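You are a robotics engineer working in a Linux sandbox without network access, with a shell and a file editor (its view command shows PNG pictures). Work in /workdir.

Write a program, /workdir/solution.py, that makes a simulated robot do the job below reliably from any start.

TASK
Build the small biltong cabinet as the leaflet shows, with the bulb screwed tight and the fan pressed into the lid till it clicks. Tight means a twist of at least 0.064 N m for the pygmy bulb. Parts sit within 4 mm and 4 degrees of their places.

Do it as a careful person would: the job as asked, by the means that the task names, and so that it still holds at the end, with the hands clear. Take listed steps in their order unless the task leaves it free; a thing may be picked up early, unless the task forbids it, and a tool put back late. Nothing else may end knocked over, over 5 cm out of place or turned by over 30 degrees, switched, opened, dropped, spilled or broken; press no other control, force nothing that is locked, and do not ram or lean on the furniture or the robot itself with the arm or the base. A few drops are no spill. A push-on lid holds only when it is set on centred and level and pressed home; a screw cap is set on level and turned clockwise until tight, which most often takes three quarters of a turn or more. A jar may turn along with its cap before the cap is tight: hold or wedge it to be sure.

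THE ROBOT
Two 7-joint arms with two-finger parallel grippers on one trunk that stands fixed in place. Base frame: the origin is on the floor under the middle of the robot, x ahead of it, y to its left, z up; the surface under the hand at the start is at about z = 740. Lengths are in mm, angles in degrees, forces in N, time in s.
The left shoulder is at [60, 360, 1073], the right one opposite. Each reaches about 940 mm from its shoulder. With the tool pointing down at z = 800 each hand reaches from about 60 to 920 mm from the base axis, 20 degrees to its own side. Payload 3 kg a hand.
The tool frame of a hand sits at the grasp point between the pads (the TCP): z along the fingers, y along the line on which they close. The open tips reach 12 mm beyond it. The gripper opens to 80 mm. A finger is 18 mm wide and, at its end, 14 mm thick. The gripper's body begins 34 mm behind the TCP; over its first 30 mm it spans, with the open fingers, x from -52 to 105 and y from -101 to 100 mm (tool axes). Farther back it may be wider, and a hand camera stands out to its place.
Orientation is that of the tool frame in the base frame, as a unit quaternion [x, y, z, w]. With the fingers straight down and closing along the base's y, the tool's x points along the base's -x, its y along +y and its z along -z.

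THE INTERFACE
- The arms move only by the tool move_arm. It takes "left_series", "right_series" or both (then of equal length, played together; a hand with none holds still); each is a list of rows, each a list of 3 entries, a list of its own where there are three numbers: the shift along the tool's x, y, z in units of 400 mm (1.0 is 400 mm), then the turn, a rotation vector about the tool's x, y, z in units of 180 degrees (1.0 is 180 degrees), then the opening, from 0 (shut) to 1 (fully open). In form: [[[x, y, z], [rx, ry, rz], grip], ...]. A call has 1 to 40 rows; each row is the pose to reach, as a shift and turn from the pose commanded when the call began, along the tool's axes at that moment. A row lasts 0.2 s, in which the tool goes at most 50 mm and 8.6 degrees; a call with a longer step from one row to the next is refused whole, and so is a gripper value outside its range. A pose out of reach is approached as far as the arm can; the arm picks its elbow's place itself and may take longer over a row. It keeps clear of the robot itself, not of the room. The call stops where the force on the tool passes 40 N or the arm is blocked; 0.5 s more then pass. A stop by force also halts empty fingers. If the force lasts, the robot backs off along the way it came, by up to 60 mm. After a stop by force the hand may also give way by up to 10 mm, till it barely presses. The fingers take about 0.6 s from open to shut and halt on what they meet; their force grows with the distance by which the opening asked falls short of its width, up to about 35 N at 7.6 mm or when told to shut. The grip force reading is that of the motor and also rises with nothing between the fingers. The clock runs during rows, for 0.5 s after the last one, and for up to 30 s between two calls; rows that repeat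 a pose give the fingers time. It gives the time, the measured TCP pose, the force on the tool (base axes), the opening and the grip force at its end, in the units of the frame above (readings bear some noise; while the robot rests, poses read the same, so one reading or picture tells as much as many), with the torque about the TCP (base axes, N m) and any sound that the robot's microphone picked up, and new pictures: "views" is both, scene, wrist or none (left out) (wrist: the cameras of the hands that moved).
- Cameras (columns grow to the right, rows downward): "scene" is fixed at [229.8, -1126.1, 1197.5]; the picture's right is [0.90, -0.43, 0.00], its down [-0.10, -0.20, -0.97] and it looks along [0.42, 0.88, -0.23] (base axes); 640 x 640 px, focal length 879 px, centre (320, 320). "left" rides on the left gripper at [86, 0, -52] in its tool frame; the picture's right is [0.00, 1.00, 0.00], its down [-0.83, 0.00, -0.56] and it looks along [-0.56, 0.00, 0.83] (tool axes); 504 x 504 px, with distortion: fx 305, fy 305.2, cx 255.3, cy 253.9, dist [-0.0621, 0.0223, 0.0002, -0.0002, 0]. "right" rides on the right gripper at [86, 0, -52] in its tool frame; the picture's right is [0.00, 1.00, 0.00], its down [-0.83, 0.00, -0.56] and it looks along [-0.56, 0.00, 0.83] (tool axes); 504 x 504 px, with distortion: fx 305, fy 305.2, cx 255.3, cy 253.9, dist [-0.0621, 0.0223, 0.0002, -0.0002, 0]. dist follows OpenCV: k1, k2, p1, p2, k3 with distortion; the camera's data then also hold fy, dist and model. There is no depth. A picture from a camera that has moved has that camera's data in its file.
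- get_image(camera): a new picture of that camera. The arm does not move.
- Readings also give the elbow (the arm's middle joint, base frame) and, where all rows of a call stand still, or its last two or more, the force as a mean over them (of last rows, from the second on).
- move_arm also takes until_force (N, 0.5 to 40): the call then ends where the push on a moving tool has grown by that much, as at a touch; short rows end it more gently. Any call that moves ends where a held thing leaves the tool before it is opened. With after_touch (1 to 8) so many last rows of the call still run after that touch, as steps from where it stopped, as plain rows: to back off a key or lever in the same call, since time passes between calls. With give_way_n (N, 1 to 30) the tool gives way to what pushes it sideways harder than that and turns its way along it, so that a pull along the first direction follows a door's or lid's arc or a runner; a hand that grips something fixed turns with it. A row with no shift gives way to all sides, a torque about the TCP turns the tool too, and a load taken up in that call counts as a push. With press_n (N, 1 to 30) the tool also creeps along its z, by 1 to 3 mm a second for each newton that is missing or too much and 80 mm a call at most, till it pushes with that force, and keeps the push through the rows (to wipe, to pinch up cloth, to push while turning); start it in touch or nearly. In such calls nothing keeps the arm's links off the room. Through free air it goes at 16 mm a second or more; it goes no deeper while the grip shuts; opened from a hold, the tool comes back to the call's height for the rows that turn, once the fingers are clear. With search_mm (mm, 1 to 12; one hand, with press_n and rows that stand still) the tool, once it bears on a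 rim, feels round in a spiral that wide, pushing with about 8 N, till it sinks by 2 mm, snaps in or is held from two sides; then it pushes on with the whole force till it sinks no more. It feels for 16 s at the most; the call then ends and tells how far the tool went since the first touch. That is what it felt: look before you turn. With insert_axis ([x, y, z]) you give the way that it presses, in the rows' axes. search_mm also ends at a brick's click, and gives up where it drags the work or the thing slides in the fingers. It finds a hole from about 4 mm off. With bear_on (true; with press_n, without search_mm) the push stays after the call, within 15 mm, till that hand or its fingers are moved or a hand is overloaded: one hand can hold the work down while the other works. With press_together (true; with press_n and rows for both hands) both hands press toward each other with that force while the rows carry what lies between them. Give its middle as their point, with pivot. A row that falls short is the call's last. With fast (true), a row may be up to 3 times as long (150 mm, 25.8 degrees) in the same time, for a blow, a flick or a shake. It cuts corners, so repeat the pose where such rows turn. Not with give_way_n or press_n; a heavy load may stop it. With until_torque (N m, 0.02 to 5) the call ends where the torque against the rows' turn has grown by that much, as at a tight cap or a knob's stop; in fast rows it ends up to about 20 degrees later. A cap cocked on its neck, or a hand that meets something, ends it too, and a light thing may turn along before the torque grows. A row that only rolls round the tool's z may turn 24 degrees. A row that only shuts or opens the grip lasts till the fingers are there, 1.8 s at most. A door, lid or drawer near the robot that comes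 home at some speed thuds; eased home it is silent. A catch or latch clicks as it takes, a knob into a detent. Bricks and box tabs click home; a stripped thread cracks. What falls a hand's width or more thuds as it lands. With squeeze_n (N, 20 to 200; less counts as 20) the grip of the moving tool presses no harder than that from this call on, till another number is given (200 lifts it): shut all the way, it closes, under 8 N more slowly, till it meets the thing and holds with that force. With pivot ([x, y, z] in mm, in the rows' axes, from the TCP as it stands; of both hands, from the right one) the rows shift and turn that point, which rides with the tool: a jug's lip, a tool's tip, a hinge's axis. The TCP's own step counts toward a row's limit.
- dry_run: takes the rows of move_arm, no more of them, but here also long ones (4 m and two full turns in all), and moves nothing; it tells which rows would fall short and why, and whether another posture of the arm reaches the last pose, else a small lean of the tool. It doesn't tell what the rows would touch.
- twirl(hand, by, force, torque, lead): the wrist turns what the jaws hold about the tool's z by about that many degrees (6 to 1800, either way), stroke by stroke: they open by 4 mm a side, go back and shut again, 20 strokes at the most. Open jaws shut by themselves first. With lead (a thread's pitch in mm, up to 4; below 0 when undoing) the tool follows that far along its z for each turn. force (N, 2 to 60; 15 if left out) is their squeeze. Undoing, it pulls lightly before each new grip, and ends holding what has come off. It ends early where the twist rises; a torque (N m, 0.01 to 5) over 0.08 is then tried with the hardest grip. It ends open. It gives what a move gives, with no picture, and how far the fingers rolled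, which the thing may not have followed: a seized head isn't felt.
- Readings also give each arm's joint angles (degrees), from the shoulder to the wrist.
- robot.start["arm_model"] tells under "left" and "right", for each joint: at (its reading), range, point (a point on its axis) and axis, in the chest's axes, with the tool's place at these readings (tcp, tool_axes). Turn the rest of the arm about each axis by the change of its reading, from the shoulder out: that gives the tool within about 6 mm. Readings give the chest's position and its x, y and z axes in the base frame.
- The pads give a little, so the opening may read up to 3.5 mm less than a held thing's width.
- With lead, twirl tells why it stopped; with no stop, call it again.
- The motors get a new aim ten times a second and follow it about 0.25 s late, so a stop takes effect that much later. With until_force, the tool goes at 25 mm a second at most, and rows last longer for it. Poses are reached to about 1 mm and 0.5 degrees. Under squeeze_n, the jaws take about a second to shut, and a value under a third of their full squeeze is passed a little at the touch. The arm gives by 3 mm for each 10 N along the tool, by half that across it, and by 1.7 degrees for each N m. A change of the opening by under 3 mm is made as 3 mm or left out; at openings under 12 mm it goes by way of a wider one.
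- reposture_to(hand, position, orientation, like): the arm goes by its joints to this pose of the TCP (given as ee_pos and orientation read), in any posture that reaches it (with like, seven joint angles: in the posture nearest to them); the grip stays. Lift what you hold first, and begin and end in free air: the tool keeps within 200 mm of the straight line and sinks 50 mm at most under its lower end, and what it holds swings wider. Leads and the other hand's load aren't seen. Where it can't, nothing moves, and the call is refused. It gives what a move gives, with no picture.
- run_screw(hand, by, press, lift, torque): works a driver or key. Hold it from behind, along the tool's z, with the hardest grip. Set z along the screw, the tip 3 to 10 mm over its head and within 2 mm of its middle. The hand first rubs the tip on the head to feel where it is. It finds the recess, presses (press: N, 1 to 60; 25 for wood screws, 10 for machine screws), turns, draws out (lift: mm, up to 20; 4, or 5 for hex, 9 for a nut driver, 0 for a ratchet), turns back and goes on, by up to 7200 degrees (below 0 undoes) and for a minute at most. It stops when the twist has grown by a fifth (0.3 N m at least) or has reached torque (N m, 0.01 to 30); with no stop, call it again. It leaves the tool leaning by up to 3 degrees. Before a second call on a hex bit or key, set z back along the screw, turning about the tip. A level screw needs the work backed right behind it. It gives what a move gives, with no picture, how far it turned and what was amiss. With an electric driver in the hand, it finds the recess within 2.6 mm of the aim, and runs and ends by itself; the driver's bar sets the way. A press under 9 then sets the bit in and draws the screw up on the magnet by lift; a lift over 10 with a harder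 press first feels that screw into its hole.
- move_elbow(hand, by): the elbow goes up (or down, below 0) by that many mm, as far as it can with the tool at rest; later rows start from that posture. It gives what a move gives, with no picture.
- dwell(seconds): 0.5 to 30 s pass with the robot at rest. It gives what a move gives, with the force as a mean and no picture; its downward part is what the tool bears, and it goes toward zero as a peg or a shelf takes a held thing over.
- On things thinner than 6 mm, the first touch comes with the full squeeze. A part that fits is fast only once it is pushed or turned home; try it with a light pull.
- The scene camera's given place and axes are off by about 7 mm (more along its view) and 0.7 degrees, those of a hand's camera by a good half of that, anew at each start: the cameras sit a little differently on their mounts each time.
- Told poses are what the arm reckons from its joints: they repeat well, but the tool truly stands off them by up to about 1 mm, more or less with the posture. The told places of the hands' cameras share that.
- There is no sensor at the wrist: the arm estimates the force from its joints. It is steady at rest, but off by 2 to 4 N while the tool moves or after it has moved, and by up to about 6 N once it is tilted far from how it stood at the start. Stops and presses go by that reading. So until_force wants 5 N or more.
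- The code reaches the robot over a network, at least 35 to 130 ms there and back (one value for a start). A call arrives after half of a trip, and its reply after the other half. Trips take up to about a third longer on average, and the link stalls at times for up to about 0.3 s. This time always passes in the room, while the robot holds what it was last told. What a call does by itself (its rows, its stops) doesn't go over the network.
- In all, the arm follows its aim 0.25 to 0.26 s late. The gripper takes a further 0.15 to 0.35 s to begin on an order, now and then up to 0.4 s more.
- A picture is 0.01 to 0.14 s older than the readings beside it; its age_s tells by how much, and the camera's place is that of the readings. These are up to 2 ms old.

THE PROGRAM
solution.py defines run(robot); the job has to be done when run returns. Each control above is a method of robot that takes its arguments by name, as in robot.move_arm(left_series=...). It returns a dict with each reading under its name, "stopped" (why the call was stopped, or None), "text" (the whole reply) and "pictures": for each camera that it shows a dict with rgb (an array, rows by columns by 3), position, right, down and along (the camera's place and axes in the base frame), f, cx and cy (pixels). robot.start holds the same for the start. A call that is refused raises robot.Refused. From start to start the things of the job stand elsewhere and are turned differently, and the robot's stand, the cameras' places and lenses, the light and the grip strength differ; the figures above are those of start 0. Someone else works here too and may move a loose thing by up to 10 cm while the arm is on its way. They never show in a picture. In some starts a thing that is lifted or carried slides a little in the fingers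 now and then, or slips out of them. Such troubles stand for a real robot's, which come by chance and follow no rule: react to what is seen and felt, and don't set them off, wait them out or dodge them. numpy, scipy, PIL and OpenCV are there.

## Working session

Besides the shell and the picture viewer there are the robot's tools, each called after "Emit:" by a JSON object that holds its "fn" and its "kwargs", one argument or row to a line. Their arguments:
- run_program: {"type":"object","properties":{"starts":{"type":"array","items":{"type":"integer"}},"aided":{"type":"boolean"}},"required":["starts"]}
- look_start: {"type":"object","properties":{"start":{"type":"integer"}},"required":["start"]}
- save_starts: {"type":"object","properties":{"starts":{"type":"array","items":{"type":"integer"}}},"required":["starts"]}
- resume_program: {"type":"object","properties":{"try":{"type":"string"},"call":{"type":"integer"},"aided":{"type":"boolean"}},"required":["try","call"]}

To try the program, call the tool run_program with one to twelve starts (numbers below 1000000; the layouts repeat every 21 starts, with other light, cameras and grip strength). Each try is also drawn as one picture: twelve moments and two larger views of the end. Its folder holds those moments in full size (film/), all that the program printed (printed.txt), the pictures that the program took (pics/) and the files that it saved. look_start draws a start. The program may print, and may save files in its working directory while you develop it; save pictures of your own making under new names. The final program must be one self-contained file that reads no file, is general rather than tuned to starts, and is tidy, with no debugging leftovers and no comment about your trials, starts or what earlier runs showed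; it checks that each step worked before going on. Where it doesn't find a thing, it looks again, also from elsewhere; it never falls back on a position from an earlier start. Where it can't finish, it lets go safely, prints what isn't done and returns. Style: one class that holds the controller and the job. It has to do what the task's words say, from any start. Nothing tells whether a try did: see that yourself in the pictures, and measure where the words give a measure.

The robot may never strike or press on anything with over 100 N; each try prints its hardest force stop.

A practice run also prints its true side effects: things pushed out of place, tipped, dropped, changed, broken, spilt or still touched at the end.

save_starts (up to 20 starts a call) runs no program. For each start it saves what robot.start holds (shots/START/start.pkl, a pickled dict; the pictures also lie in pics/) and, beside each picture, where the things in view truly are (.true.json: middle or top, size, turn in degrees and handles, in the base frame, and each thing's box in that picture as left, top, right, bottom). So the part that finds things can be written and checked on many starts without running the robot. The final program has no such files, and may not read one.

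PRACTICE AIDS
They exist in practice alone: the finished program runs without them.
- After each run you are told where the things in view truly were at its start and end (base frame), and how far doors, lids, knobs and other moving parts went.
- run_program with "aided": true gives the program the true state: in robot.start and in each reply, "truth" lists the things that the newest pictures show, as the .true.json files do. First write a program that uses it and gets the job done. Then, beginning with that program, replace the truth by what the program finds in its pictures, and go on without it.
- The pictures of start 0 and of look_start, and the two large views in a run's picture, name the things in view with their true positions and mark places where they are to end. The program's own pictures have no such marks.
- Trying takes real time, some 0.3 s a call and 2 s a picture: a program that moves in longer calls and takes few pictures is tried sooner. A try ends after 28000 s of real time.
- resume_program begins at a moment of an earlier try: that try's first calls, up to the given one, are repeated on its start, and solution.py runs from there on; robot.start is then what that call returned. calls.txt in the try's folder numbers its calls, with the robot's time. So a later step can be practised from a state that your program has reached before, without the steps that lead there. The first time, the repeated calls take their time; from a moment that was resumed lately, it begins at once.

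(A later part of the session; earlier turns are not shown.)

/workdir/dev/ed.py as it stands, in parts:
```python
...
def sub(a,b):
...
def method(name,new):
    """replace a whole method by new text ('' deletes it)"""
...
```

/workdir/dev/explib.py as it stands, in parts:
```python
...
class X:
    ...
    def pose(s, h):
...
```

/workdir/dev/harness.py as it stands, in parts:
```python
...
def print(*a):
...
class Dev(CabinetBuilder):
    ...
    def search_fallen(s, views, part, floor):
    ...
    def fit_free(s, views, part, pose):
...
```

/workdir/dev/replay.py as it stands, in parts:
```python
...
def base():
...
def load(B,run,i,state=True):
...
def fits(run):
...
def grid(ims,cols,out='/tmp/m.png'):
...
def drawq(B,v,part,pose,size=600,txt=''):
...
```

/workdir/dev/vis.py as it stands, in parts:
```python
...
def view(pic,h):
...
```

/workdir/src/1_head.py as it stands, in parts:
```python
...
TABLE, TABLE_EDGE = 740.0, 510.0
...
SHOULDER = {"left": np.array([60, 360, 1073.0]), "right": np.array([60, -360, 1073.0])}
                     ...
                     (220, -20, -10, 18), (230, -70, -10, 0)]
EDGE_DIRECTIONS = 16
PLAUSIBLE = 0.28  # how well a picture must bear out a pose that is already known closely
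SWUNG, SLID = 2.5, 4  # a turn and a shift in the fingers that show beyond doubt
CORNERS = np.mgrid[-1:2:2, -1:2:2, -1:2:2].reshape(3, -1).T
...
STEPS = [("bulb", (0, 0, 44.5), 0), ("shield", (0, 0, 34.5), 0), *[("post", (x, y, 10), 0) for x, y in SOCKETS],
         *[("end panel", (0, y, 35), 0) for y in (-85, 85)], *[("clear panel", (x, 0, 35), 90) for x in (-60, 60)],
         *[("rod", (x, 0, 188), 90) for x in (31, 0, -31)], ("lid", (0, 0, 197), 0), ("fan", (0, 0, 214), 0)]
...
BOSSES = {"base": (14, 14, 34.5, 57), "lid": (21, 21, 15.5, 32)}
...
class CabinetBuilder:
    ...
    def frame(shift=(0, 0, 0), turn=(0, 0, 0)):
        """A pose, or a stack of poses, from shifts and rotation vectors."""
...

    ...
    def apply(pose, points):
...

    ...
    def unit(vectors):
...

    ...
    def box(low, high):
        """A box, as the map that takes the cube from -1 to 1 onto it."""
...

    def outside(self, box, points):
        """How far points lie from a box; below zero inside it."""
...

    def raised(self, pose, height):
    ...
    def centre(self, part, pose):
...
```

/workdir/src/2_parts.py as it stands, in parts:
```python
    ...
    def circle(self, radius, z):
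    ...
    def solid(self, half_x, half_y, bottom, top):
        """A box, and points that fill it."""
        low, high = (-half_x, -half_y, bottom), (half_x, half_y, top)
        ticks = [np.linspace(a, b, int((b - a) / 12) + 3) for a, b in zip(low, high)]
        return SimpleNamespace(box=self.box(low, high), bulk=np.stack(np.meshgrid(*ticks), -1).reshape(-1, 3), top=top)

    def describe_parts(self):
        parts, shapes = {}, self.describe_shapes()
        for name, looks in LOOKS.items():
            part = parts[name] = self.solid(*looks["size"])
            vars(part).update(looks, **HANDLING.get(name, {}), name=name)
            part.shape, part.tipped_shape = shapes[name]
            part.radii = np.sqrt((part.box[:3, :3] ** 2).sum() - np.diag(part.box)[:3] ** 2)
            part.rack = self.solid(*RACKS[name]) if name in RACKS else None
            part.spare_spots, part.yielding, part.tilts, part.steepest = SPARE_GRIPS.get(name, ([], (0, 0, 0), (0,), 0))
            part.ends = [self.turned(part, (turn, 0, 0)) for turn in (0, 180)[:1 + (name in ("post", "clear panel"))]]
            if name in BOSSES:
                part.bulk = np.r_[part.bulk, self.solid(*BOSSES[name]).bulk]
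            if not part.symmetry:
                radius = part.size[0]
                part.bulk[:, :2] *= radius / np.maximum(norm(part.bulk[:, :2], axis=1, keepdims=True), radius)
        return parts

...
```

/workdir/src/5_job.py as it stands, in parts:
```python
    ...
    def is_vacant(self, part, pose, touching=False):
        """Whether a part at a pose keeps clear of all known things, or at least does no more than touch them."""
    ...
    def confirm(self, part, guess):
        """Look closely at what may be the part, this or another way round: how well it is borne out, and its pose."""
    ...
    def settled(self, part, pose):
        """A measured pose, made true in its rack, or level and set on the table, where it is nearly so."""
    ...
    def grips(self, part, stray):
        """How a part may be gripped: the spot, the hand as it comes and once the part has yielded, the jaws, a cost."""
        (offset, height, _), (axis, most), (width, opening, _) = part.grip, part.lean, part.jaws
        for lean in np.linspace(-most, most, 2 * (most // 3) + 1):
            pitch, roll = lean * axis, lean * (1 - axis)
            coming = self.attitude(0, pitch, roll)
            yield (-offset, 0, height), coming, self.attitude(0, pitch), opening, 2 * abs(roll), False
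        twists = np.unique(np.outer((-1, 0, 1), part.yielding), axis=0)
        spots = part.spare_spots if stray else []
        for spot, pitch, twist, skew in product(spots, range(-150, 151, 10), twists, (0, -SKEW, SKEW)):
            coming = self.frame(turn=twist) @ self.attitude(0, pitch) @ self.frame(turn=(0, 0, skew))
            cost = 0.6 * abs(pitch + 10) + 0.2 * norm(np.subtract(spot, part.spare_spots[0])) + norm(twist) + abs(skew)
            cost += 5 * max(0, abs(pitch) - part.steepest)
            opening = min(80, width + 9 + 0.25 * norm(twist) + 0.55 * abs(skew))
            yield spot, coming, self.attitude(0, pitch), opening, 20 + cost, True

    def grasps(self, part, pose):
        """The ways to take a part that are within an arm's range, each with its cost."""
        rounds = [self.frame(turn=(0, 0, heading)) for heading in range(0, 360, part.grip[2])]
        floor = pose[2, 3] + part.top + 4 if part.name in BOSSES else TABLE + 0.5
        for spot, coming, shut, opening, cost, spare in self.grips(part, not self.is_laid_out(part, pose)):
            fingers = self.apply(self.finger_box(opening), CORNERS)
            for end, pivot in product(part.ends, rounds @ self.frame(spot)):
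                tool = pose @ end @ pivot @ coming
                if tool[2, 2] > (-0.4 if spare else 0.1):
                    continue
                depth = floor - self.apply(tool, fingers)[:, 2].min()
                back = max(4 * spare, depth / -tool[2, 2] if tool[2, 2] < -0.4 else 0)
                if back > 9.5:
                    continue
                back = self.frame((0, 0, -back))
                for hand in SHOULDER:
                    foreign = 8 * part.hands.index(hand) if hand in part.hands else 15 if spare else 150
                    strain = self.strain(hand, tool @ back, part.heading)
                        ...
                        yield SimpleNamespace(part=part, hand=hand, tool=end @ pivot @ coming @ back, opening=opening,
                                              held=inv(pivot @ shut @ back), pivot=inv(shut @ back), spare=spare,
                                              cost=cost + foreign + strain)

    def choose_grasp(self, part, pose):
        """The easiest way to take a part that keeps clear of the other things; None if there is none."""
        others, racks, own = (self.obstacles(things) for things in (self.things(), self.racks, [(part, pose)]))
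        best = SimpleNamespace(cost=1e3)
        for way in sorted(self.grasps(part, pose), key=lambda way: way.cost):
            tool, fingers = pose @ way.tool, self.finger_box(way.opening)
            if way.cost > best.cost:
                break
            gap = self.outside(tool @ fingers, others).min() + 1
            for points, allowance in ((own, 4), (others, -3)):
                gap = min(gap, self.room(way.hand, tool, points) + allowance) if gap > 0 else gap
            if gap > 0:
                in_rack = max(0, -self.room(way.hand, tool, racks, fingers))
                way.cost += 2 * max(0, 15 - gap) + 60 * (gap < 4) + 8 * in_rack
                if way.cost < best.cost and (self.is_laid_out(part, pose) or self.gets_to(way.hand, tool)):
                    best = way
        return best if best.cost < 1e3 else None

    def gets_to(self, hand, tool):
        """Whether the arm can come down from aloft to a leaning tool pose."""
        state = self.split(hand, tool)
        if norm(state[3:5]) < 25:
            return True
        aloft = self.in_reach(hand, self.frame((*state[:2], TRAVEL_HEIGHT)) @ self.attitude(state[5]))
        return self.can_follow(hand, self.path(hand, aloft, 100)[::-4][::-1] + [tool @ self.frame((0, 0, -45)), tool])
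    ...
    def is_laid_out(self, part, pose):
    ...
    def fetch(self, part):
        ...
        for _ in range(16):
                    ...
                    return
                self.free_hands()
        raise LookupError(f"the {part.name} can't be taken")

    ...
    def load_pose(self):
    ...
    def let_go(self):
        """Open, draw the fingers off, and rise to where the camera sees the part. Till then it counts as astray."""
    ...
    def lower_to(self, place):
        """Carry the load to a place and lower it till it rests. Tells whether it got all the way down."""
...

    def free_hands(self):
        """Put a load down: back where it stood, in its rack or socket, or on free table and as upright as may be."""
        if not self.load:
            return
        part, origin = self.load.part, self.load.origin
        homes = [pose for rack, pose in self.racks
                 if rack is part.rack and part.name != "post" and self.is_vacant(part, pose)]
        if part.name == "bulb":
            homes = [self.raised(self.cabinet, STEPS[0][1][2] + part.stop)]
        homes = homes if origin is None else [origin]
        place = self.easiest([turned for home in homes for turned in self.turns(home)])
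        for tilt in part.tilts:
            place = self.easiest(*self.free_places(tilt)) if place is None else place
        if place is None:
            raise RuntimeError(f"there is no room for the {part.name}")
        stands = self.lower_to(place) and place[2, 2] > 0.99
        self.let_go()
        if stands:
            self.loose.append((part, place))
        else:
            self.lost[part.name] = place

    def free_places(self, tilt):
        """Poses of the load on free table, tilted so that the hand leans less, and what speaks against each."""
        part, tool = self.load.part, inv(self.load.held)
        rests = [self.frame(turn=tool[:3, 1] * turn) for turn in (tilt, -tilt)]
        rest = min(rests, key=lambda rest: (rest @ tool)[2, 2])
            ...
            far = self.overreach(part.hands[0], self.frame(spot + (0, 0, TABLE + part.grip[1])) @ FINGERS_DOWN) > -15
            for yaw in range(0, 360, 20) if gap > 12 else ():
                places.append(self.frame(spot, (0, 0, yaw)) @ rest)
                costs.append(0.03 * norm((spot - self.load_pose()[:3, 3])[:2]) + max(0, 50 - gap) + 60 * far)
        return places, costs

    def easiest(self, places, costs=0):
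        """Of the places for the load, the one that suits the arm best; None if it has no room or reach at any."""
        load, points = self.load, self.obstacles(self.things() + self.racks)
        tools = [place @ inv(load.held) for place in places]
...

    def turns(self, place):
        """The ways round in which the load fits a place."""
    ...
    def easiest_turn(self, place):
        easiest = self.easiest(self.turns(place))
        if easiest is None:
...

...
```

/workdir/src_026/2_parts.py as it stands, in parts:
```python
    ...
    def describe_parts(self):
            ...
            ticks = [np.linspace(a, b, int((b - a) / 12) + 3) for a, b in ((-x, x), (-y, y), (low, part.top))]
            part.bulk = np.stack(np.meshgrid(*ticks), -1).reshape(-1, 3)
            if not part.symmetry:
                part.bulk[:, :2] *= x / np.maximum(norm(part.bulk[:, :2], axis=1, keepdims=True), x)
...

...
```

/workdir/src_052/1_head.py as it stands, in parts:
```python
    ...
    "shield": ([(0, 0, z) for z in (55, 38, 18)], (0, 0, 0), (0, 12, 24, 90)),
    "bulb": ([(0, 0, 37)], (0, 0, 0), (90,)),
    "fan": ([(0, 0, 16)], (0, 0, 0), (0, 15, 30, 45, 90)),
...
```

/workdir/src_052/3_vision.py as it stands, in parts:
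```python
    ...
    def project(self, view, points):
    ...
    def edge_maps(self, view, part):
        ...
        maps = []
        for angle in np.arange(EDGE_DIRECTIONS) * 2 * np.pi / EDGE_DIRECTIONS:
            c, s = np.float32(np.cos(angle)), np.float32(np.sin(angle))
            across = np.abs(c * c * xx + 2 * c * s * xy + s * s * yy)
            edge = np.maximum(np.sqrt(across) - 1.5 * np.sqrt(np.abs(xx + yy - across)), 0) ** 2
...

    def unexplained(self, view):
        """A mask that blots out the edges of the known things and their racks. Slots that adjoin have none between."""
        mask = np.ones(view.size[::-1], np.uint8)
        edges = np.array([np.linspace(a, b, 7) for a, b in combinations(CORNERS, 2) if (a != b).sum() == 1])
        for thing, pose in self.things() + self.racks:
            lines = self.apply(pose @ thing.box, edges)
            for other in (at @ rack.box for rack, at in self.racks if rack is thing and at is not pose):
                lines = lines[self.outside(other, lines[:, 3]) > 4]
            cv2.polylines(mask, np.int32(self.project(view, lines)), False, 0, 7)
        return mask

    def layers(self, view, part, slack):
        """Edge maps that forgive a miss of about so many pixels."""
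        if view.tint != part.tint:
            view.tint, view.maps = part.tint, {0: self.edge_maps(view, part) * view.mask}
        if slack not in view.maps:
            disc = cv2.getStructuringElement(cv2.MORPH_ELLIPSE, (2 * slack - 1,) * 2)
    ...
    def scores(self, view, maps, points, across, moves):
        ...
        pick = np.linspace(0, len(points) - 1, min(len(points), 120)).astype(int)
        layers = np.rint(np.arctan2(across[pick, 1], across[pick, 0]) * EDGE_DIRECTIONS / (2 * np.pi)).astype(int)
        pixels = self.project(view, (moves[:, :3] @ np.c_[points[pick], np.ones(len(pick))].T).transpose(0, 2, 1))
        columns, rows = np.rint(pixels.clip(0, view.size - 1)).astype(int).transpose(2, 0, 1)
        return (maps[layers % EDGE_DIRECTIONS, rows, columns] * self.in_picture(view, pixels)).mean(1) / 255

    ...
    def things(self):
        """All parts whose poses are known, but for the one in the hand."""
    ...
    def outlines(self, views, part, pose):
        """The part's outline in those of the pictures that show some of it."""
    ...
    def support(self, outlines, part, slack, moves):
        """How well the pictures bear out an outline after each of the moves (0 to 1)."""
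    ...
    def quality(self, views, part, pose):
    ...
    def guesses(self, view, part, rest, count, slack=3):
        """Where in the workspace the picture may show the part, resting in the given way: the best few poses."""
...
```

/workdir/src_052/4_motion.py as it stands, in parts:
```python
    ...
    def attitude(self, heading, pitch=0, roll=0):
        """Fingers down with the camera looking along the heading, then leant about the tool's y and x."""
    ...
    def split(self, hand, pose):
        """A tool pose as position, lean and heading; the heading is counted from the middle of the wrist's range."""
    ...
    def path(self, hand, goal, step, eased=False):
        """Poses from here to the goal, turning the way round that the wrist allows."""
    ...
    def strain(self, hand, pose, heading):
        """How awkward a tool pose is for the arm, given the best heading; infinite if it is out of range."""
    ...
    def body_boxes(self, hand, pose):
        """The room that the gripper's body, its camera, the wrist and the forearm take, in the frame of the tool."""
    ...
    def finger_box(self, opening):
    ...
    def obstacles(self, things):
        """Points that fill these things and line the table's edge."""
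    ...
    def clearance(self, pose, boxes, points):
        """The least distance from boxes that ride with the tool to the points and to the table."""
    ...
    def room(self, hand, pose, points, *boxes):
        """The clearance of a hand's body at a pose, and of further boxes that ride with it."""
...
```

```bash
cd /workdir/dev && cat > r15.py <<'E'
from replay import *
import warnings; warnings.simplefilter('ignore')
B=base(); p=B.parts['bulb']
for run,i in (('052_start141',57),('052_start142',34)):
    V=[load(B,run,k) for k in (i-2,i-1,i)]; B.views_round=lambda *a:V; B.can_follow=lambda *a:True
    P=B.settled(p,B.confirm(p,[f for f in fits(run) if f[0]==i][0][3])[1]); print(run,B.centre(p,P),P[:3,2],[(o.name,Q[:3,3].round()) for o,Q in B.built])
    pts=B.obstacles(B.things()+B.racks)
    for hand in SHOULDER:
      for pitch in (-90,-80,-70,-60,70,80):
        out=[]
        for pl in B.turns(B.raised(B.cabinet,52)):
            T=pl@B.frame((0,0,37))@B.attitude(0,pitch)@B.frame((0,0,-4)); s=B.strain(hand,T,0)
            if s<np.inf: out.append((round(B.room(hand,T,pts),1),round(s),round(np.degrees(np.arctan2(T[1,2],T[0,2]))),[round(B.clearance(T,[b],pts)) for b in B.body_boxes(hand,T)]))
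        print(hand,pitch,sum(o[0]>4 for o in out),[(float(o[0]),*o[1:]) for o in sorted(out)[::-1][:2]])
    others,racks,own=(B.obstacles(t) for t in (B.things(),B.racks,[(p,P)]))
    for w in sorted(B.grasps(p,P),key=lambda w:w.cost)[:12]:
        T=P@w.tool; print('  ',w.hand,B.split('left',inv(w.held))[3:5].round(),B.split(w.hand,T).round(),round(w.cost),[round(B.clearance(T,[b],others)) for b in B.body_boxes(w.hand,T)],[round(B.clearance(T,[b],racks)) for b in B.body_boxes(w.hand,T)+[B.finger_box(w.opening)]])
E
python3 r15.py; sed -n '/FELL/,$p' ../runs/052_start141/log.txt | cut -c1-200 | head -24
```

```text
052_start141 [576.15 -60.54 753.3 ] [0.87 0.5  0.  ] [('base', array([0., 0., 0.]))]
   FELL base from [794.4 172.  740. ] bottom 740.0 [] scene
   FELL base from [794.4 172.  740. ] bottom 740.0 [] left
   [54] t=119 jaws 60 -> 60.1 [794.5 172.1 836.4]
Setback: the base slipped out of the fingers.
   v13 search_fallen base 13s 0.78([796,171,754]|1) 0.78([796,171,754]|1) 0.78([796,171,754]|1) 0.77([796,170,754]|0) truth set()
   v16 confirm ([796,171,754]|1) q 0.75 0.0 0.75 0.0 True ([796,172,755]|1) 
   grasp base left [795.9 171.5 797.   -0.   -0.  -18.7] cost 0 over -37 dry 0
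   FUSE base 132
   v17 see_loose base q0.86 at [794.5 171.4 740. ] d [-1.4 -0.1  0. ] [-0.   0.   0.1] 
   [86] t=190 jaws 0 -> 26.7 [794.4 171.4 797.5]
   lower_to base ([598,160,757]|0) tool [598. 160. 797.   0.  -0. -20.]
   [88] t=194 STOP (rig) the held thing left the tool [677.3, 164.6, 836.5] 37.5 
   FELL base from [794.5 171.4 740. ] bottom 780.0 [] scene
   FELL base from [794.5 171.4 740. ] bottom 780.0 [] left
   [92] t=197 jaws 60 -> 59.5 [677.2 164.5 836.7]
Setback: the base slipped out of the fingers.
   v21 search_fallen base 13s 0.77([722,166,754]|1) 0.77([722,166,754]|1) 0.77([722,166,754]|1) 0.33([725,337,755]|2) truth set()
   v24 confirm ([722,166,754]|1) q 0.8 0.0 0.8 0.0 True ([721,167,755]|1) 
   grasp base left [721.3 166.7 797.   -0.   -0.  -21. ] cost 0 over -107 dry 0
   v25 see_loose base q0.89 at [719.7 166.7 740. ] d [-1.6  0.1  0. ] [ 0.  -0.   0.1] 
   [124] t=269 jaws 0 -> 26.7 [719.2 167.2 796.3]
   lower_to base ([598,160,757]|0) tool [598. 160. 797.   0.  -0. -20.]
   v27 see_load base q 0.62 0.62 0.37 d [1.5 0.1 0.7] [ 0.  0. -2.] 
   sink to -10.0 F7: 0.3 True [0.2 0.4] [-0.6, -0.4, -5.7]Traceback (most recent call last):
  File "/workdir/dev/r15.py", line 11, in <module>
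    for pl in B.turns(B.raised(B.cabinet,52)):
              ~~~~~~~^^^^^^^^^^^^^^^^^^^^^^^^
  File "<string>", line 1433, in turns
AttributeError: 'NoneType' object has no attribute 'part'
```

```bash
cd /workdir/dev && sed -i 's/for pl in B.turns(B.raised(B.cabinet,52)):/for pl in [B.raised(B.cabinet,52)@B.frame(turn=(0,0,t)) for t in range(0,360,10)]:/' r15.py && python3 r15.py;  sed -n '/FELL bulb/,$p' ../runs/052_start141/log.txt | cut -c1-200 | sed -n 4,24p
```

```text
052_start141 [576.15 -60.54 753.3 ] [0.87 0.5  0.  ] [('base', array([0., 0., 0.]))]
left -90 0 [(2.5, 92, -10, [2, 40, 10, 25]), (2.5, 91, 0, [2, 40, 23, 31])]
left -80 15 [(10.4, 47, 90, [10, 40, 12, 40]), (10.1, 86, 0, [10, 40, 34, 40])]
left -70 16 [(19.3, 81, 0, [19, 40, 40, 40]), (18.9, 42, 90, [19, 40, 32, 40])]
left -60 22 [(28.6, 37, 90, [29, 40, 40, 40]), (28.5, 78, -20, [28, 40, 40, 40])]
left 70 0 [(-19.5, 67, 0, [25, -19, 40, 40]), (-22.0, 42, -90, [25, -22, 32, 40])]
left 80 0 [(-28.3, 47, -90, [17, -28, 12, 19]), (-28.4, 50, 80, [17, -28, 9, 40])]
right -90 0 [(-7.5, 57, -20, [2, 40, -4, -8]), (-10.5, 62, -40, [2, 40, -11, -2])]
right -80 3 [(8.6, 50, 120, [9, 40, 9, 28]), (8.5, 51, -30, [10, 40, 9, 19])]
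right -70 11 [(18.6, 81, 20, [19, 40, 31, 19]), (18.6, 70, 10, [19, 40, 39, 27])]
right -60 14 [(28.5, 78, 40, [28, 40, 40, 34]), (28.5, 77, 30, [28, 40, 40, 40])]
right 70 0 [(-19.5, 46, 0, [25, -19, 40, 13]), (-22.0, 42, 90, [25, -22, 32, 20])]
right 80 0 [(-28.3, 49, 90, [17, -28, 12, -13]), (-28.4, 46, 100, [17, -28, 9, -3])]
   right [-50.   0.] [587. -55. 756. -20.  35.  30.] 76 [-15, 40, 16, 40] [-13, 40, 33, 40, 1]
   right [-60.   0.] [586. -55. 757. -15.  26.  30.] 77 [-9, 40, 36, 40] [-6, 40, 40, 40, 1]
   right [-59. -10.] [589. -55. 761.  -7.  31.  33.] 78 [-10, 40, 34, 40] [-13, 40, 39, 40, 1]
   right [-70.   0.] [586. -55. 757. -10.  17.  30.] 78 [-1, 39, 40, 40] [3, 40, 40, 40, 2]
   right [-59.  10.] [588. -52. 761. -23.  22.  27.] 78 [-17, 40, 29, 40] [7, 40, 40, 40, 0]
   right [-69. -12.] [587. -56. 761.  -2.  22.  32.] 79 [-3, 33, 40, 40] [-6, 40, 40, 40, 1]
   right [-69.  12.] [586. -53. 761. -18.  13.  28.] 79 [-11, 40, 40, 40] [17, 40, 40, 40, 1]
   right [-50.   0.] [587. -55. 756. -20.  35. 210.] 82 [-11, -25, 16, 40] [-10, -29, 33, 40, 1]
   right [-60.   0.] [586. -55. 757. -15.  26. 210.] 83 [-6, -7, 36, 40] [-3, -18, 40, 40, 1]
   right [-59.  10.] [588. -52. 761. -23.  22. 207.] 83 [-11, -9, 29, 40] [11, -16, 40, 40, 0]
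   right [-59. -10.] [589. -55. 761.  -7.  31. 213.] 83 [-9, -9, 34, 40] [-10, -13, 39, 40, 1]
   right [-70.   0.] [586. -55. 757. -10.  17. 210.] 84 [0, -2, 40, 40] [6, -4, 40, 40, 2]
052_start142 [766.83   9.46 753.3 ] [-0.96 -0.28 -0.  ] [('base', array([0., 0., 0.]))]
left -90 0 [(2.5, 92, -10, [2, 40, 10, 26]), (2.5, 91, 0, [2, 40, 23, 31])]
left -80 15 [(10.4, 47, 90, [10, 40, 12, 40]), (10.1, 86, 0, [10, 40, 34, 40])]
left -70 16 [(19.3, 81, 0, [19, 40, 40, 40]), (18.9, 42, 90, [19, 40, 32, 40])]
left -60 23 [(28.6, 37, 90, [29, 40, 40, 40]), (28.5, 78, -20, [28, 40, 40, 40])]
left 70 0 [(-19.5, 67, 0, [25, -19, 40, 40]), (-22.0, 42, -90, [25, -22, 32, 40])]
left 80 0 [(-28.3, 47, -90, [17, -28, 12, 20]), (-28.4, 50, 80, [17, -28, 9, 40])]
right -90 0 [(-7.6, 57, -20, [2, 40, -4, -8]), (-10.5, 65, -40, [2, 40, -11, -2])]
right -80 3 [(8.6, 50, 120, [10, 40, 9, 27]), (8.5, 51, -30, [10, 40, 9, 19])]
right -70 11 [(18.6, 81, 20, [19, 40, 31, 19]), (18.6, 69, 10, [19, 40, 39, 27])]
right -60 13 [(28.5, 78, 40, [28, 40, 40, 35]), (28.5, 77, 30, [28, 40, 40, 40])]
right 70 0 [(-19.5, 45, 0, [25, -19, 40, 13]), (-22.0, 42, 90, [25, -22, 32, 19])]
right 80 0 [(-28.3, 49, 90, [17, -28, 12, -12]), (-28.4, 46, 100, [17, -28, 9, -3])]
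   right [-60.   0.] [756.   6. 757.   8. -29.  16.] 66 [-7, -19, 40, 40] [-2, -17, 40, 40, 1]
   right [-59. -10.] [753.   7. 761.  -0. -31.  19.] 67 [-15, -16, 30, 40] [3, -16, 40, 40, 1]
   right [-70.   0.] [756.   6. 757.   6. -19.  16.] 67 [0, -12, 40, 40] [6, -2, 40, 40, 2]
   right [-59.  10.] [754.   4. 761.  17. -26.  14.] 67 [-11, -21, 34, 40] [-10, -10, 36, 40, 0]
   right [-69. -12.] [755.   7. 761.  -4. -22.  18.] 68 [-8, -6, 40, 40] [12, -3, 40, 40, 1]
   right [-69.  12.] [755.   5. 761.  15. -17.  15.] 68 [-6, -14, 40, 40] [-5, 5, 40, 40, 0]
   right [-50.   0.] [755.   6. 756.  11. -38.  16.] 73 [-15, -25, 21, 18] [-10, -26, 23, 20, 1]
   right [-0.  0.] [753.   5. 753.  25. -86.  26.] 75 [-49, -98, -62, -144] [-49, -98, -62, -144, -3]
   right [-0.  0.] [753.   5. 753.  25. -86.  36.] 76 [-64, -101, -70, -144] [-64, -101, -70, -144, -9]
   right [-0.  0.] [753.   5. 753.  25. -86.  16.] 76 [-47, -92, -52, -144] [-47, -92, -52, -144, 3]
   right [-0.  0.] [753.   5. 753.  25. -86.  46.] 77 [-76, -100, -75, -144] [-76, -100, -75, -144, -15]
   right [-0.  0.] [753.   5. 753.  25. -86.   6.] 77 [-49, -98, -62, -144] [-49, -98, -62, -144, -3]
Setback: the bulb slipped out of the fingers.
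   [188] REPOSTURE [-144.4, 52.2, 125.9, 142.6, -40.7, 78.1, 5.2] -> [-48.1, -27.7, 18.0, 148.4, 10.0, 58.6, -37.3]
   v47 search_fallen bulb 16s 0.71([613,-45,754]|91) 0.71([613,-45,754]|91) 0.68([612,-45,755]|93) 0.67([613,-45,752]|69) truth set()
   v50 confirm ([613,-45,754]|91) q 0.61 0.39 0.62 0.39 True ([612,-45,753]|89) 
   grasp bulb right [615.  -36.  757.3   0.   -0.   73.2] cost 94 over -147 dry 1 REGRIP [ 0.  4. 37.] [-90.   0.]
   [220] t=433 jaws 0 -> 25.7 [615.  -36.3 757.4]
   lower_to bulb ([575,-60,753]|90) tool [583. -55. 757.  -0.   0.  30.]
   v51 see_load bulb q 0.5 0.35 0.09 0.08 d [-0.1 -0.  -0.3] [0.  0.1 0. ] 
   sink to -10.0 F7: 0.1 True [0.  0.1] [0.3, 0.3, 0.3]
   [226] t=444 jaws 48 -> 47.7 [583.3 -54.8 757.3]
   v54 search_fallen bulb 19s 0.73([576,-61,754]|88) 0.72([576,-61,754]|89) 0.71([576,-61,754]|89) 0.71([576,-60,757]|98) truth set()
   v57 confirm ([576,-61,754]|88) q 0.65 0.28 0.65 0.32 True ([576,-61,753]|89) 
   grasp bulb right [584.4 -55.8 757.3   0.   -0.   30. ] cost 83 over -182 dry 1 REGRIP [ 0.  4. 37.] [-90.   0.]
   [260] t=513 jaws 0 -> 25.7 [584.4 -55.8 757.3]
   lower_to bulb ([575,-60,753]|90) tool [583. -55. 757.  -0.   0.  30.]
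   v58 see_load bulb q 0.54 0.36 0.13 0.1 d [ 0.1 -0.  -0.3] [0.  0.3 0. ] 
   sink to -10.0 F7: -0.4 True [-0.7 -0.4] [0.5, -1.7, -1.5]
   [265] t=521 jaws 48 -> 47.7 [584.1 -55.9 757.1]
   v61 search_fallen bulb 19s 0.72([576,-61,754]|89) 0.72([576,-61,754]|89) 0.70([576,-61,752]|83) 0.70([576,-61,754]|89) truth set()
   v64 confirm ([576,-61,754]|89) q 0.7 0.28 0.7 0.28 True ([576,-61,753]|89) 
   grasp bulb right [584.4 -56.2 757.3   0.   -0.   29.5] cost 83 over -183 dry 1 REGRIP [ 0.  4. 37.] [-90.   0.]
```

```bash
cd /workdir && cp src_052/1_head.py src/1_head.py && cp src_052/2_parts.py src/2_parts.py && cat > /tmp/e.py <<'E'
import sys; sys.path.insert(0,'/workdir/dev')
from ed import *
sub('''            cost += 5 * max(0, abs(pitch) - part.steepest)\n''','')
sub('"bulb": ([(0, 0, 37)], (0, 0, 0), (90,)),','"bulb": ([(0, 0, 41)], (0, 0, 0), (90,)),')
sub('''                                              held=inv(pivot @ shut @ back), pivot=inv(shut @ back), spare=spare,
                                              cost=cost + foreign + strain)''','''                                              held=inv(pivot @ shut @ back), pivot=inv(shut @ back), spare=spare,
                                              origin=None, cost=cost + foreign + strain)''')
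method('choose_grasp','''    def choose_grasp(self, part, pose):
        """The easiest way to take a part that keeps clear of the other things; None if there is none.

        A spare grip counts for less if it serves only to lay the part down elsewhere."""
        others, racks, own = (self.obstacles(things) for things in (self.things(), self.racks, [(part, pose)]))
        best, rests = SimpleNamespace(cost=1e3), {}
        for way in sorted(self.grasps(part, pose), key=lambda way: way.cost):
            tool, fingers = pose @ way.tool, self.finger_box(way.opening)
            if way.cost > best.cost:
                break
            gap = self.outside(tool @ fingers, others).min() + 1
            for points, allowance in ((own, 4), (others, -3)):
                gap = min(gap, self.room(way.hand, tool, points) + allowance) if gap > 0 else gap
            if gap <= 0:
                continue
            way.cost += 2 * max(0, 15 - gap) + 60 * (gap < 4) + 8 * max(0, -self.room(way.hand, tool, racks, fingers))
            if way.spare and way.cost < best.cost:
                hold = way.hand, *way.held[:3, 2:].round(1).flat
                rest = rests[hold] = rests[hold] if hold in rests else self.resting_place(way, pose)
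                way.cost += np.inf if rest is None else 100 * (rest[2, 2] < 0.5)
            if way.cost < best.cost and (self.is_laid_out(part, pose) or self.gets_to(way.hand, tool)):
                best = way
        return best if best.cost < 1e3 else None
''')
method('free_hands','''    def free_hands(self):
        if not self.load:
            return
        part, place = self.load.part, self.resting_place(self.load, self.load_pose())
        if place is None:
            raise RuntimeError(f"there is no room for the {part.name}")
        stands = self.lower_to(place) and place[2, 2] > 0.99
        self.let_go()
        if stands:
            self.loose.append((part, place))
        else:
            self.lost[part.name] = place

    def resting_place(self, load, pose):
        """Where a load may go: back where it stood, in its rack or socket, or on free table, as upright as may be."""
        part = load.part
        homes = [home for rack, home in self.racks
                 if rack is part.rack and part.name != "post" and self.is_vacant(part, home)]
        if part.name == "bulb":
            homes = [self.raised(self.cabinet, STEPS[0][1][2] + part.stop)]
        homes = homes if load.origin is None else [load.origin]
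        place = self.easiest(load, [turned for home in homes for turned in self.turns(part, home)])
        for tilt in part.tilts:
            place = self.easiest(load, *self.free_places(load, pose, tilt)) if place is None else place
        return place
''')
sub('''    def free_places(self, tilt):
        """Poses of the load on free table, tilted so that the hand leans less, and what speaks against each."""
        part, tool = self.load.part, inv(self.load.held)''','''    def free_places(self, load, pose, tilt):
        """Poses of a load on free table, tilted so that the hand leans less, and what speaks against each."""
        part, tool = load.part, inv(load.held)''')
sub('''            for yaw in range(0, 360, 20) if gap > 12 else ():
                places.append(self.frame(spot, (0, 0, yaw)) @ rest)
                costs.append(0.03 * norm((spot - self.load_pose()[:3, 3])[:2]) + max(0, 50 - gap) + 60 * far)''','''            tight = max(0, 50 - gap) + 0.4 * max(0, 110 - gap) * (tilt == 90)
            for yaw in range(0, 360, 20) if gap > 12 else ():
                places.append(self.frame(spot, (0, 0, yaw)) @ rest)
                costs.append(0.03 * norm((spot - pose[:3, 3])[:2]) + tight + 60 * far)''')
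sub('''    def easiest(self, places, costs=0):
        """Of the places for the load, the one that suits the arm best; None if it has no room or reach at any."""
        load, points = self.load, self.obstacles(self.things() + self.racks)''','''    def easiest(self, load, places, costs=0):
        """Of the places for a load, the one that suits the arm best; None if it has no room or reach at any."""
        points = self.obstacles(self.things() + self.racks)''')
method('turns','''    def turns(self, part, place):
        """The ways round in which a part fits a place."""
        return [place @ self.frame(turn=(0, 0, turn)) for turn in range(0, 360, part.symmetry or 10)]
''')
sub('easiest = self.easiest(self.turns(place))','easiest = self.easiest(self.load, self.turns(self.load.part, place))')
E
python3 /tmp/e.py; cd dev; cat > r16.py <<'E'
from replay import *
import warnings; warnings.simplefilter('ignore')
B=base()
for run,i,n in (('052_start141',57,'bulb'),('052_start141',50,'bulb'),('052_start142',34,'bulb'),('051_start136',72,'shield')):
    p=B.parts[n]; V=[load(B,run,k) for k in (i-2,i-1,i)]; B.views_round=lambda *a:V; B.can_follow=lambda *a:True
    P=B.settled(p,B.confirm(p,[f for f in fits(run) if f[0]==i][0][3])[1]); t0=time.time()
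    w=B.choose_grasp(p,P); t1=time.time()-t0
    if not w: print(run,None,t1); continue
    R=B.resting_place(w,P); print(run,B.centre(p,P),P[2,2].round(2),w.hand,round(w.cost),B.split(w.hand,P@w.tool).round(),'pitch',np.degrees(np.arctan2(w.held[0,2],-w.held[2,2])).round(),'->',B.centre(p,R),R[2,2].round(2),B.split(w.hand,R@inv(w.held)).round(),'%.1fs'%t1)
E
python3 r16.py
```

```text
052_start141 [576.15 -60.54 753.3 ] 0.0 left 97 [ 588.  -54.  757.    0.   -0. -150.] pitch 90.0 -> [598.23 158.72 819.94] 1.0 [ 594.  158.  833.   16.  -89. -170.] 0.8s
052_start141 [612.14 -45.03 753.3 ] 0.0 left 100 [ 616.  -32.  757.    0.   -0. -107.] pitch 90.0 -> [598.23 158.72 819.94] 1.0 [ 594.  158.  833.   16.  -89. -170.] 1.3s
052_start142 [766.83   9.46 753.3 ] -0.0 left 100 [754.   6. 757.   0.  -0.  16.] pitch 90.0 -> [599.29 161.99 819.57] 1.0 [ 595.  161.  833.   16.  -89. -170.] 0.6s
051_start136 [565.09 -29.75 781.42] -0.95 right 236 [569. -29. 801.   8. -10. 205.] pitch -150.0 -> [575.  -60.  767.7] -0.0 [555. -60. 770.   0. -60.   0.] 81.3s
```

```bash
cd /workdir/dev; cat > r17.py <<'E'
from replay import *
import warnings; warnings.simplefilter('ignore')
B=base(); ims=[]
for run,i,n,c in (('052_start139',33,'bulb',(661,65,789)),('052_start140',50,'shield',(753,-49,768))):
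    p=B.parts[n]; V=[load(B,run,k) for k in (i-2,i-1,i)]; c=np.array(c,float)
    F=[]
    for yaw in range(0,360,30):
        g=B.frame(c,(0,0,yaw))@B.frame(turn=(90,0,0))@B.frame(-p.box[:3,3]); F.append(B.fit_free(V,p,g))
    P,q=max(F,key=lambda f:f[1]); print(run,round(q,2),B.centre(p,P),P[:3,2],'vacant',B.is_vacant(p,P,touching=True),[round(o[3],2) for o in B.outlines(V,p,P)])
    for v in V: v.mask=B.unexplained(v); v.tint=None
    print('  masked',B.quality(V,p,P),[B.support([o],p,1,np.eye(4)[None])[0].round(2) for o in B.outlines(V,p,P)])
    ims+=[drawq(B,v,p,P,400) for v in V]
    for v in V:
        rest=B.frame(turn=(90,0,0)); bulk=B.apply(rest,p.bulk); rest=B.frame((*-bulk.mean(0)[:2],TABLE+10-bulk[:,2].min()))@rest
        G=B.guesses(v,p,rest,12,6); u=B.project(v,B.centre(p,P)); print('  ',[(round(norm(B.project(v,B.centre(p,g))-u)),round(abs(g[:3,2]@P[:3,2]),1)) for g in G])
grid(ims,3)
E
python3 r17.py; sed -n '/FELL shield/,$p' ../runs/052_start140/log.txt | cut -c1-200 | head -20
```

```text
052_start139 0.67 [660.54  65.05 788.03] [-0.07  0.99 -0.15] vacant True [np.float64(1.0), np.float64(1.0), np.float64(1.0)]
  masked 0.31124183006535944 [np.float64(0.31), np.float64(0.35), np.float64(0.27)]
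   [(199, np.float64(0.6)), (163, np.float64(0.4)), (157, np.float64(0.4)), (144, np.float64(0.6)), (152, np.float64(0.6)), (162, np.float64(0.6)), (170, np.float64(0.6)), (149, np.float64(0.9)), (310, np.float64(0.9)), (155, np.float64(0.1)), (193, np.float64(0.3)), (100, np.float64(0.1))]
   [(83, np.float64(0.6)), (88, np.float64(0.3)), (75, np.float64(0.9)), (88, np.float64(0.3)), (91, np.float64(0.1)), (110, np.float64(0.9)), (105, np.float64(1.0)), (86, np.float64(0.7)), (91, np.float64(0.9)), (83, np.float64(0.1)), (99, np.float64(0.9)), (78, np.float64(0.9))]
   [(102, np.float64(0.7)), (129, np.float64(0.1)), (126, np.float64(0.4)), (126, np.float64(0.1)), (126, np.float64(0.4)), (99, np.float64(0.6)), (114, np.float64(1.0)), (127, np.float64(1.0)), (106, np.float64(1.0)), (114, np.float64(0.3)), (120, np.float64(0.6)), (184, np.float64(0.9))]
052_start140 0.49 [757.45 -48.19 769.38] [0.99 0.17 0.01] vacant True [np.float64(1.0), np.float64(1.0), np.float64(1.0)]
  masked 0.28799564270152506 [np.float64(0.29), np.float64(0.3), np.float64(0.28)]
   [(32, np.float64(1.0)), (12, np.float64(0.9)), (30, np.float64(1.0)), (7, np.float64(0.4)), (11, np.float64(1.0)), (7, np.float64(0.2)), (34, np.float64(0.7)), (6, np.float64(0.2)), (6, np.float64(1.0)), (11, np.float64(1.0)), (26, np.float64(0.5)), (25, np.float64(1.0))]
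   [(75, np.float64(0.8)), (78, np.float64(0.7)), (81, np.float64(0.4)), (225, np.float64(0.2)), (42, np.float64(0.5)), (10, np.float64(0.5)), (159, np.float64(0.2)), (25, np.float64(0.4)), (9, np.float64(0.3)), (33, np.float64(0.5)), (280, np.float64(0.3)), (26, np.float64(1.0))]
   [(159, np.float64(0.3)), (41, np.float64(0.2)), (34, np.float64(0.1)), (43, np.float64(0.7)), (36, np.float64(0.7)), (156, np.float64(0.5)), (57, np.float64(0.2)), (307, np.float64(0.9)), (49, np.float64(0.3)), (19, np.float64(0.4)), (29, np.float64(0.8)), (44, np.float64(0.6))]
   FELL shield from [847.8  -8.3 740. ] bottom 805.0 [] scene
   FELL shield from [847.8  -8.3 740. ] bottom 805.0 [] right
   [216] t=502 jaws 80 -> 80.0 [722.9  76.3 878.8]
Setback: the shield slipped out of the fingers.
   v50 search_fallen shield 11s 0.54([606,151,745]|15) 0.45([1004,,,40,,774]|58) 0.44([984,,50,785]|63) 0.33([813,-83,747]|117) truth set()
   v53 confirm ([813,-83,747]|117) q 0.1 0.08 0.12 0.07 False ([812,-85,745]|59) 
   v56 confirm ([746,-64,755]|90) q 0.19 0.14 0.19 0.13 False ([751,-63,760]|84) 
   v59 confirm ([751,-46,752]|38) q 0.24 0.24 0.22 0.26 False ([757,-52,752]|33) 
   [285] REPOSTURE [-109.5, -37.2, 122.4, 81.8, 31.3, 78.1, -8.3] -> [-22.2, -33.1, 15.1, 152.9, 9.7, 59.4, -14.2]
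   v64 search_fallen shield 17s 0.69([,868,-190,,734]|13) 0.68([,868,-190,,734]|12) 0.55([589,161,750]|19) 0.49([992,,63,782]|49) truth set()
   v67 confirm ([774,-62,773]|89) q 0.34 0.2 0.34 0.2 False ([771,-63,775]|88) 
   v70 confirm ([959,,53,773]|9) q 0.25 0.13 0.24 0.12 False ([957,,48,769]|17) 
   v73 confirm ([968,,51,775]|18) q 0.16 0.14 0.15 0.14 False ([967,,49,775]|29) 
   v78 search_fallen shield 21s 0.63([601,154,743]|14) 0.63([603,154,742]|14) 0.59([,875,-191,,732]|14) 0.39([988,,59,787]|45) truth set()
   v81 confirm ([,832,-175,,770]|11) q 0.15 0.11 0.16 0.12 False ([,836,-182,,768]|11) 
   v84 confirm ([788,-62,767]|80) q 0.19 0.14 0.19 0.16 False ([784,-62,767]|75) 
   v87 confirm ([752,-63,745]|82) q 0.13 0.14 0.14 0.18 False ([754,-61,750]|88) 
   v90 search_fallen shield 10s 0.52([550,290,717]|117) 0.51([532,,53,735]|88) 0.46([519,,86,793]|89) 0.46([519,,86,793]|89) truth set()
   [391] REPOSTURE [-53.1, -32.3, 74.2, 123.2, 33.2, 70.0, 5.6] -> [-22.1, -33.2, 15.0, 153.0, 9.7, 59.4, -14.1]
   [396] REPOSTURE [73.3, -5.7, -44.4, 121.9, -4.5, 62.4, -69.9] -> [-12.3, -27.6, -16.1, 148.7, -8.7, 58.3, -21.9]
```

View /tmp/m.png

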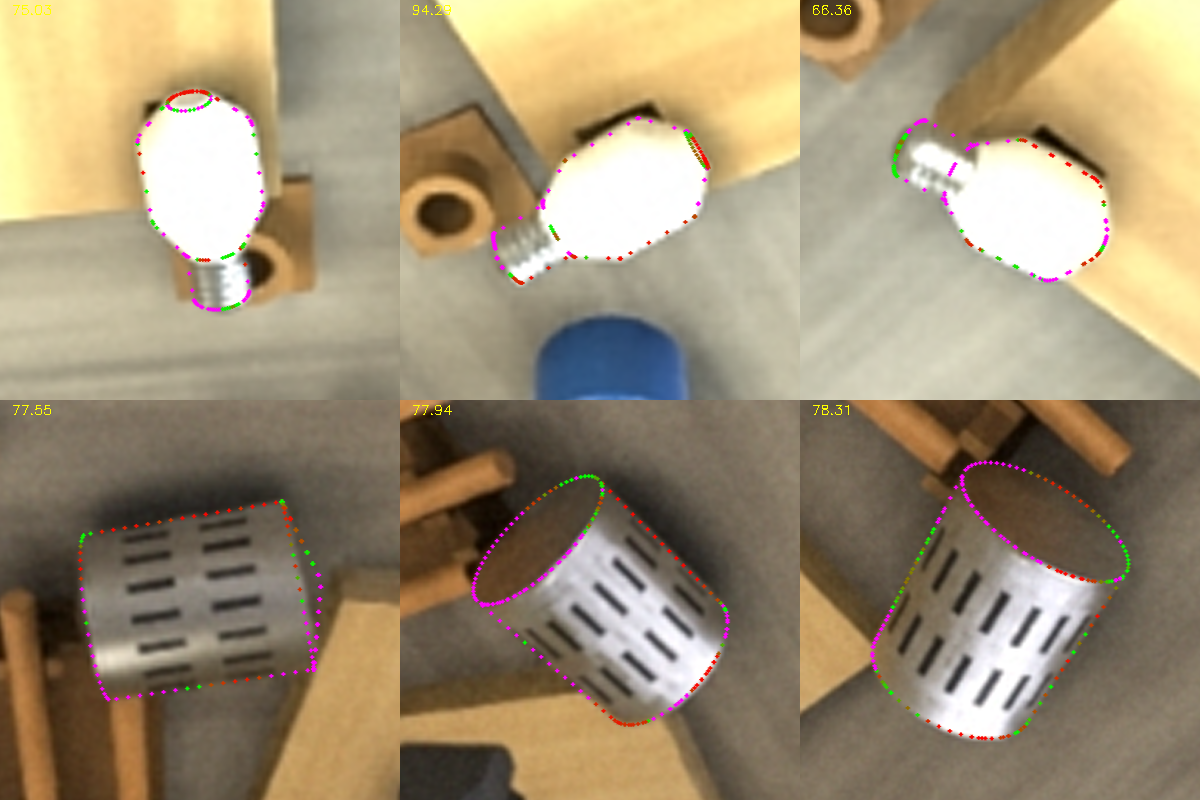

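```bash
cd /workdir && cat > /tmp/e.py <<'E'
import sys; sys.path.insert(0,'/workdir/dev')
from ed import *
method('unexplained','''    def unexplained(self, view):
        """For each direction, a mask that blots out the edges of the known things, their bosses and their racks."""
        masks = np.ones((len(DIRECTIONS), *view.size[::-1]), np.uint8)
        edges = np.array([np.linspace(a, b, 7) for a, b in combinations(CORNERS, 2) if (a != b).sum() == 1])
        for thing, pose in self.things() + self.racks:
            lines = self.apply(pose @ thing.box, edges)
            for other in (at @ rack.box for rack, at in self.racks if rack is thing and at is not pose):
                lines = lines[self.outside(other, lines[:, 3]) > 4]  # slots that adjoin have no edge between them
            lines = self.project(view, lines)
            boss = cv2.convexHull(np.int32(self.project(view, self.apply(pose, thing.boss))))
            for mask, direction in zip(masks, DIRECTIONS):
                parallel = np.abs(self.unit(lines[:, -1] - lines[:, 0]) @ direction) < 0.56
                cv2.polylines(mask, np.int32(lines[parallel]), False, 0, 7)
                cv2.fillConvexPoly(mask, boss, 0)
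        return masks
''')
sub('EDGE_DIRECTIONS = 16\n','DIRECTIONS = np.float32([(np.cos(angle), np.sin(angle)) for angle in np.arange(16) * np.pi / 8])  # across edges\n')
sub('''        for angle in np.arange(EDGE_DIRECTIONS) * 2 * np.pi / EDGE_DIRECTIONS:
            c, s = np.float32(np.cos(angle)), np.float32(np.sin(angle))
''','''        for c, s in DIRECTIONS:
''')
sub('''        layers = np.rint(np.arctan2(across[pick, 1], across[pick, 0]) * EDGE_DIRECTIONS / (2 * np.pi)).astype(int)
''','''        layers = (across[pick] @ DIRECTIONS.T).argmax(1)
''')
sub('maps[layers % EDGE_DIRECTIONS, rows, columns]','maps[layers, rows, columns]')
sub('''        return SimpleNamespace(box=self.box(low, high), bulk=np.stack(np.meshgrid(*ticks), -1).reshape(-1, 3), top=top)''',
'''        bulk = np.stack(np.meshgrid(*ticks), -1).reshape(-1, 3)
        return SimpleNamespace(box=self.box(low, high), bulk=bulk, top=top, boss=np.zeros((1, 3)))''')
sub('''                part.bulk = np.r_[part.bulk, self.solid(*BOSSES[name]).bulk]
''','''                part.bulk = np.r_[part.bulk, self.solid(*BOSSES[name]).bulk]
                part.boss = np.r_[self.circle(28, part.top), self.circle(BOSSES[name][0] + 7, BOSSES[name][3])][:, 0]
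''')
E
python3 /tmp/e.py; cd dev; cat > r18.py <<'E'
from replay import *
import warnings; warnings.simplefilter('ignore')
B=base(); ims=[]
for run,i,n,c in (('052_start139',33,'bulb',(661,65,789)),('052_start140',50,'shield',(753,-49,768))):
    p=B.parts[n]; V=[load(B,run,k) for k in (i-2,i-1,i)]; c=np.array(c,float)
    for v in V:
        v.mask=B.unexplained(v); ims.append(np.uint8(v.rgb*(0.3+0.7*v.mask.mean(0))[...,None]))
    t0=time.time(); H=sorted(B.search_fallen(V,p,TABLE),key=lambda h:-h[1])
    print(run,'%.0fs'%(time.time()-t0),[(float(round(q,2)),round(norm(B.centre(p,P)-c)),B.is_vacant(p,P,True)) for P,q in H[:10]])
grid(ims,3)
E
python3 r18.py
```

```text
052_start139 12s [(0.53, 1, np.True_), (0.48, 1, np.True_), (0.37, 16, np.False_), (0.36, 16, np.True_), (0.35, 16, np.True_), (0.32, 15, np.True_), (0.31, 197, np.False_), (0.3, 253, np.True_), (0.26, 328, np.True_), (0.26, 329, np.True_)]
052_start140 12s [(0.4, 251, np.True_), (0.36, 235, np.True_), (0.35, 281, np.True_), (0.35, 30, np.True_), (0.31, 27, np.True_), (0.28, 65, np.True_), (0.27, 23, np.True_), (0.26, 24, np.True_), (0.25, 173, np.True_), (0.25, 41, np.False_)]
```

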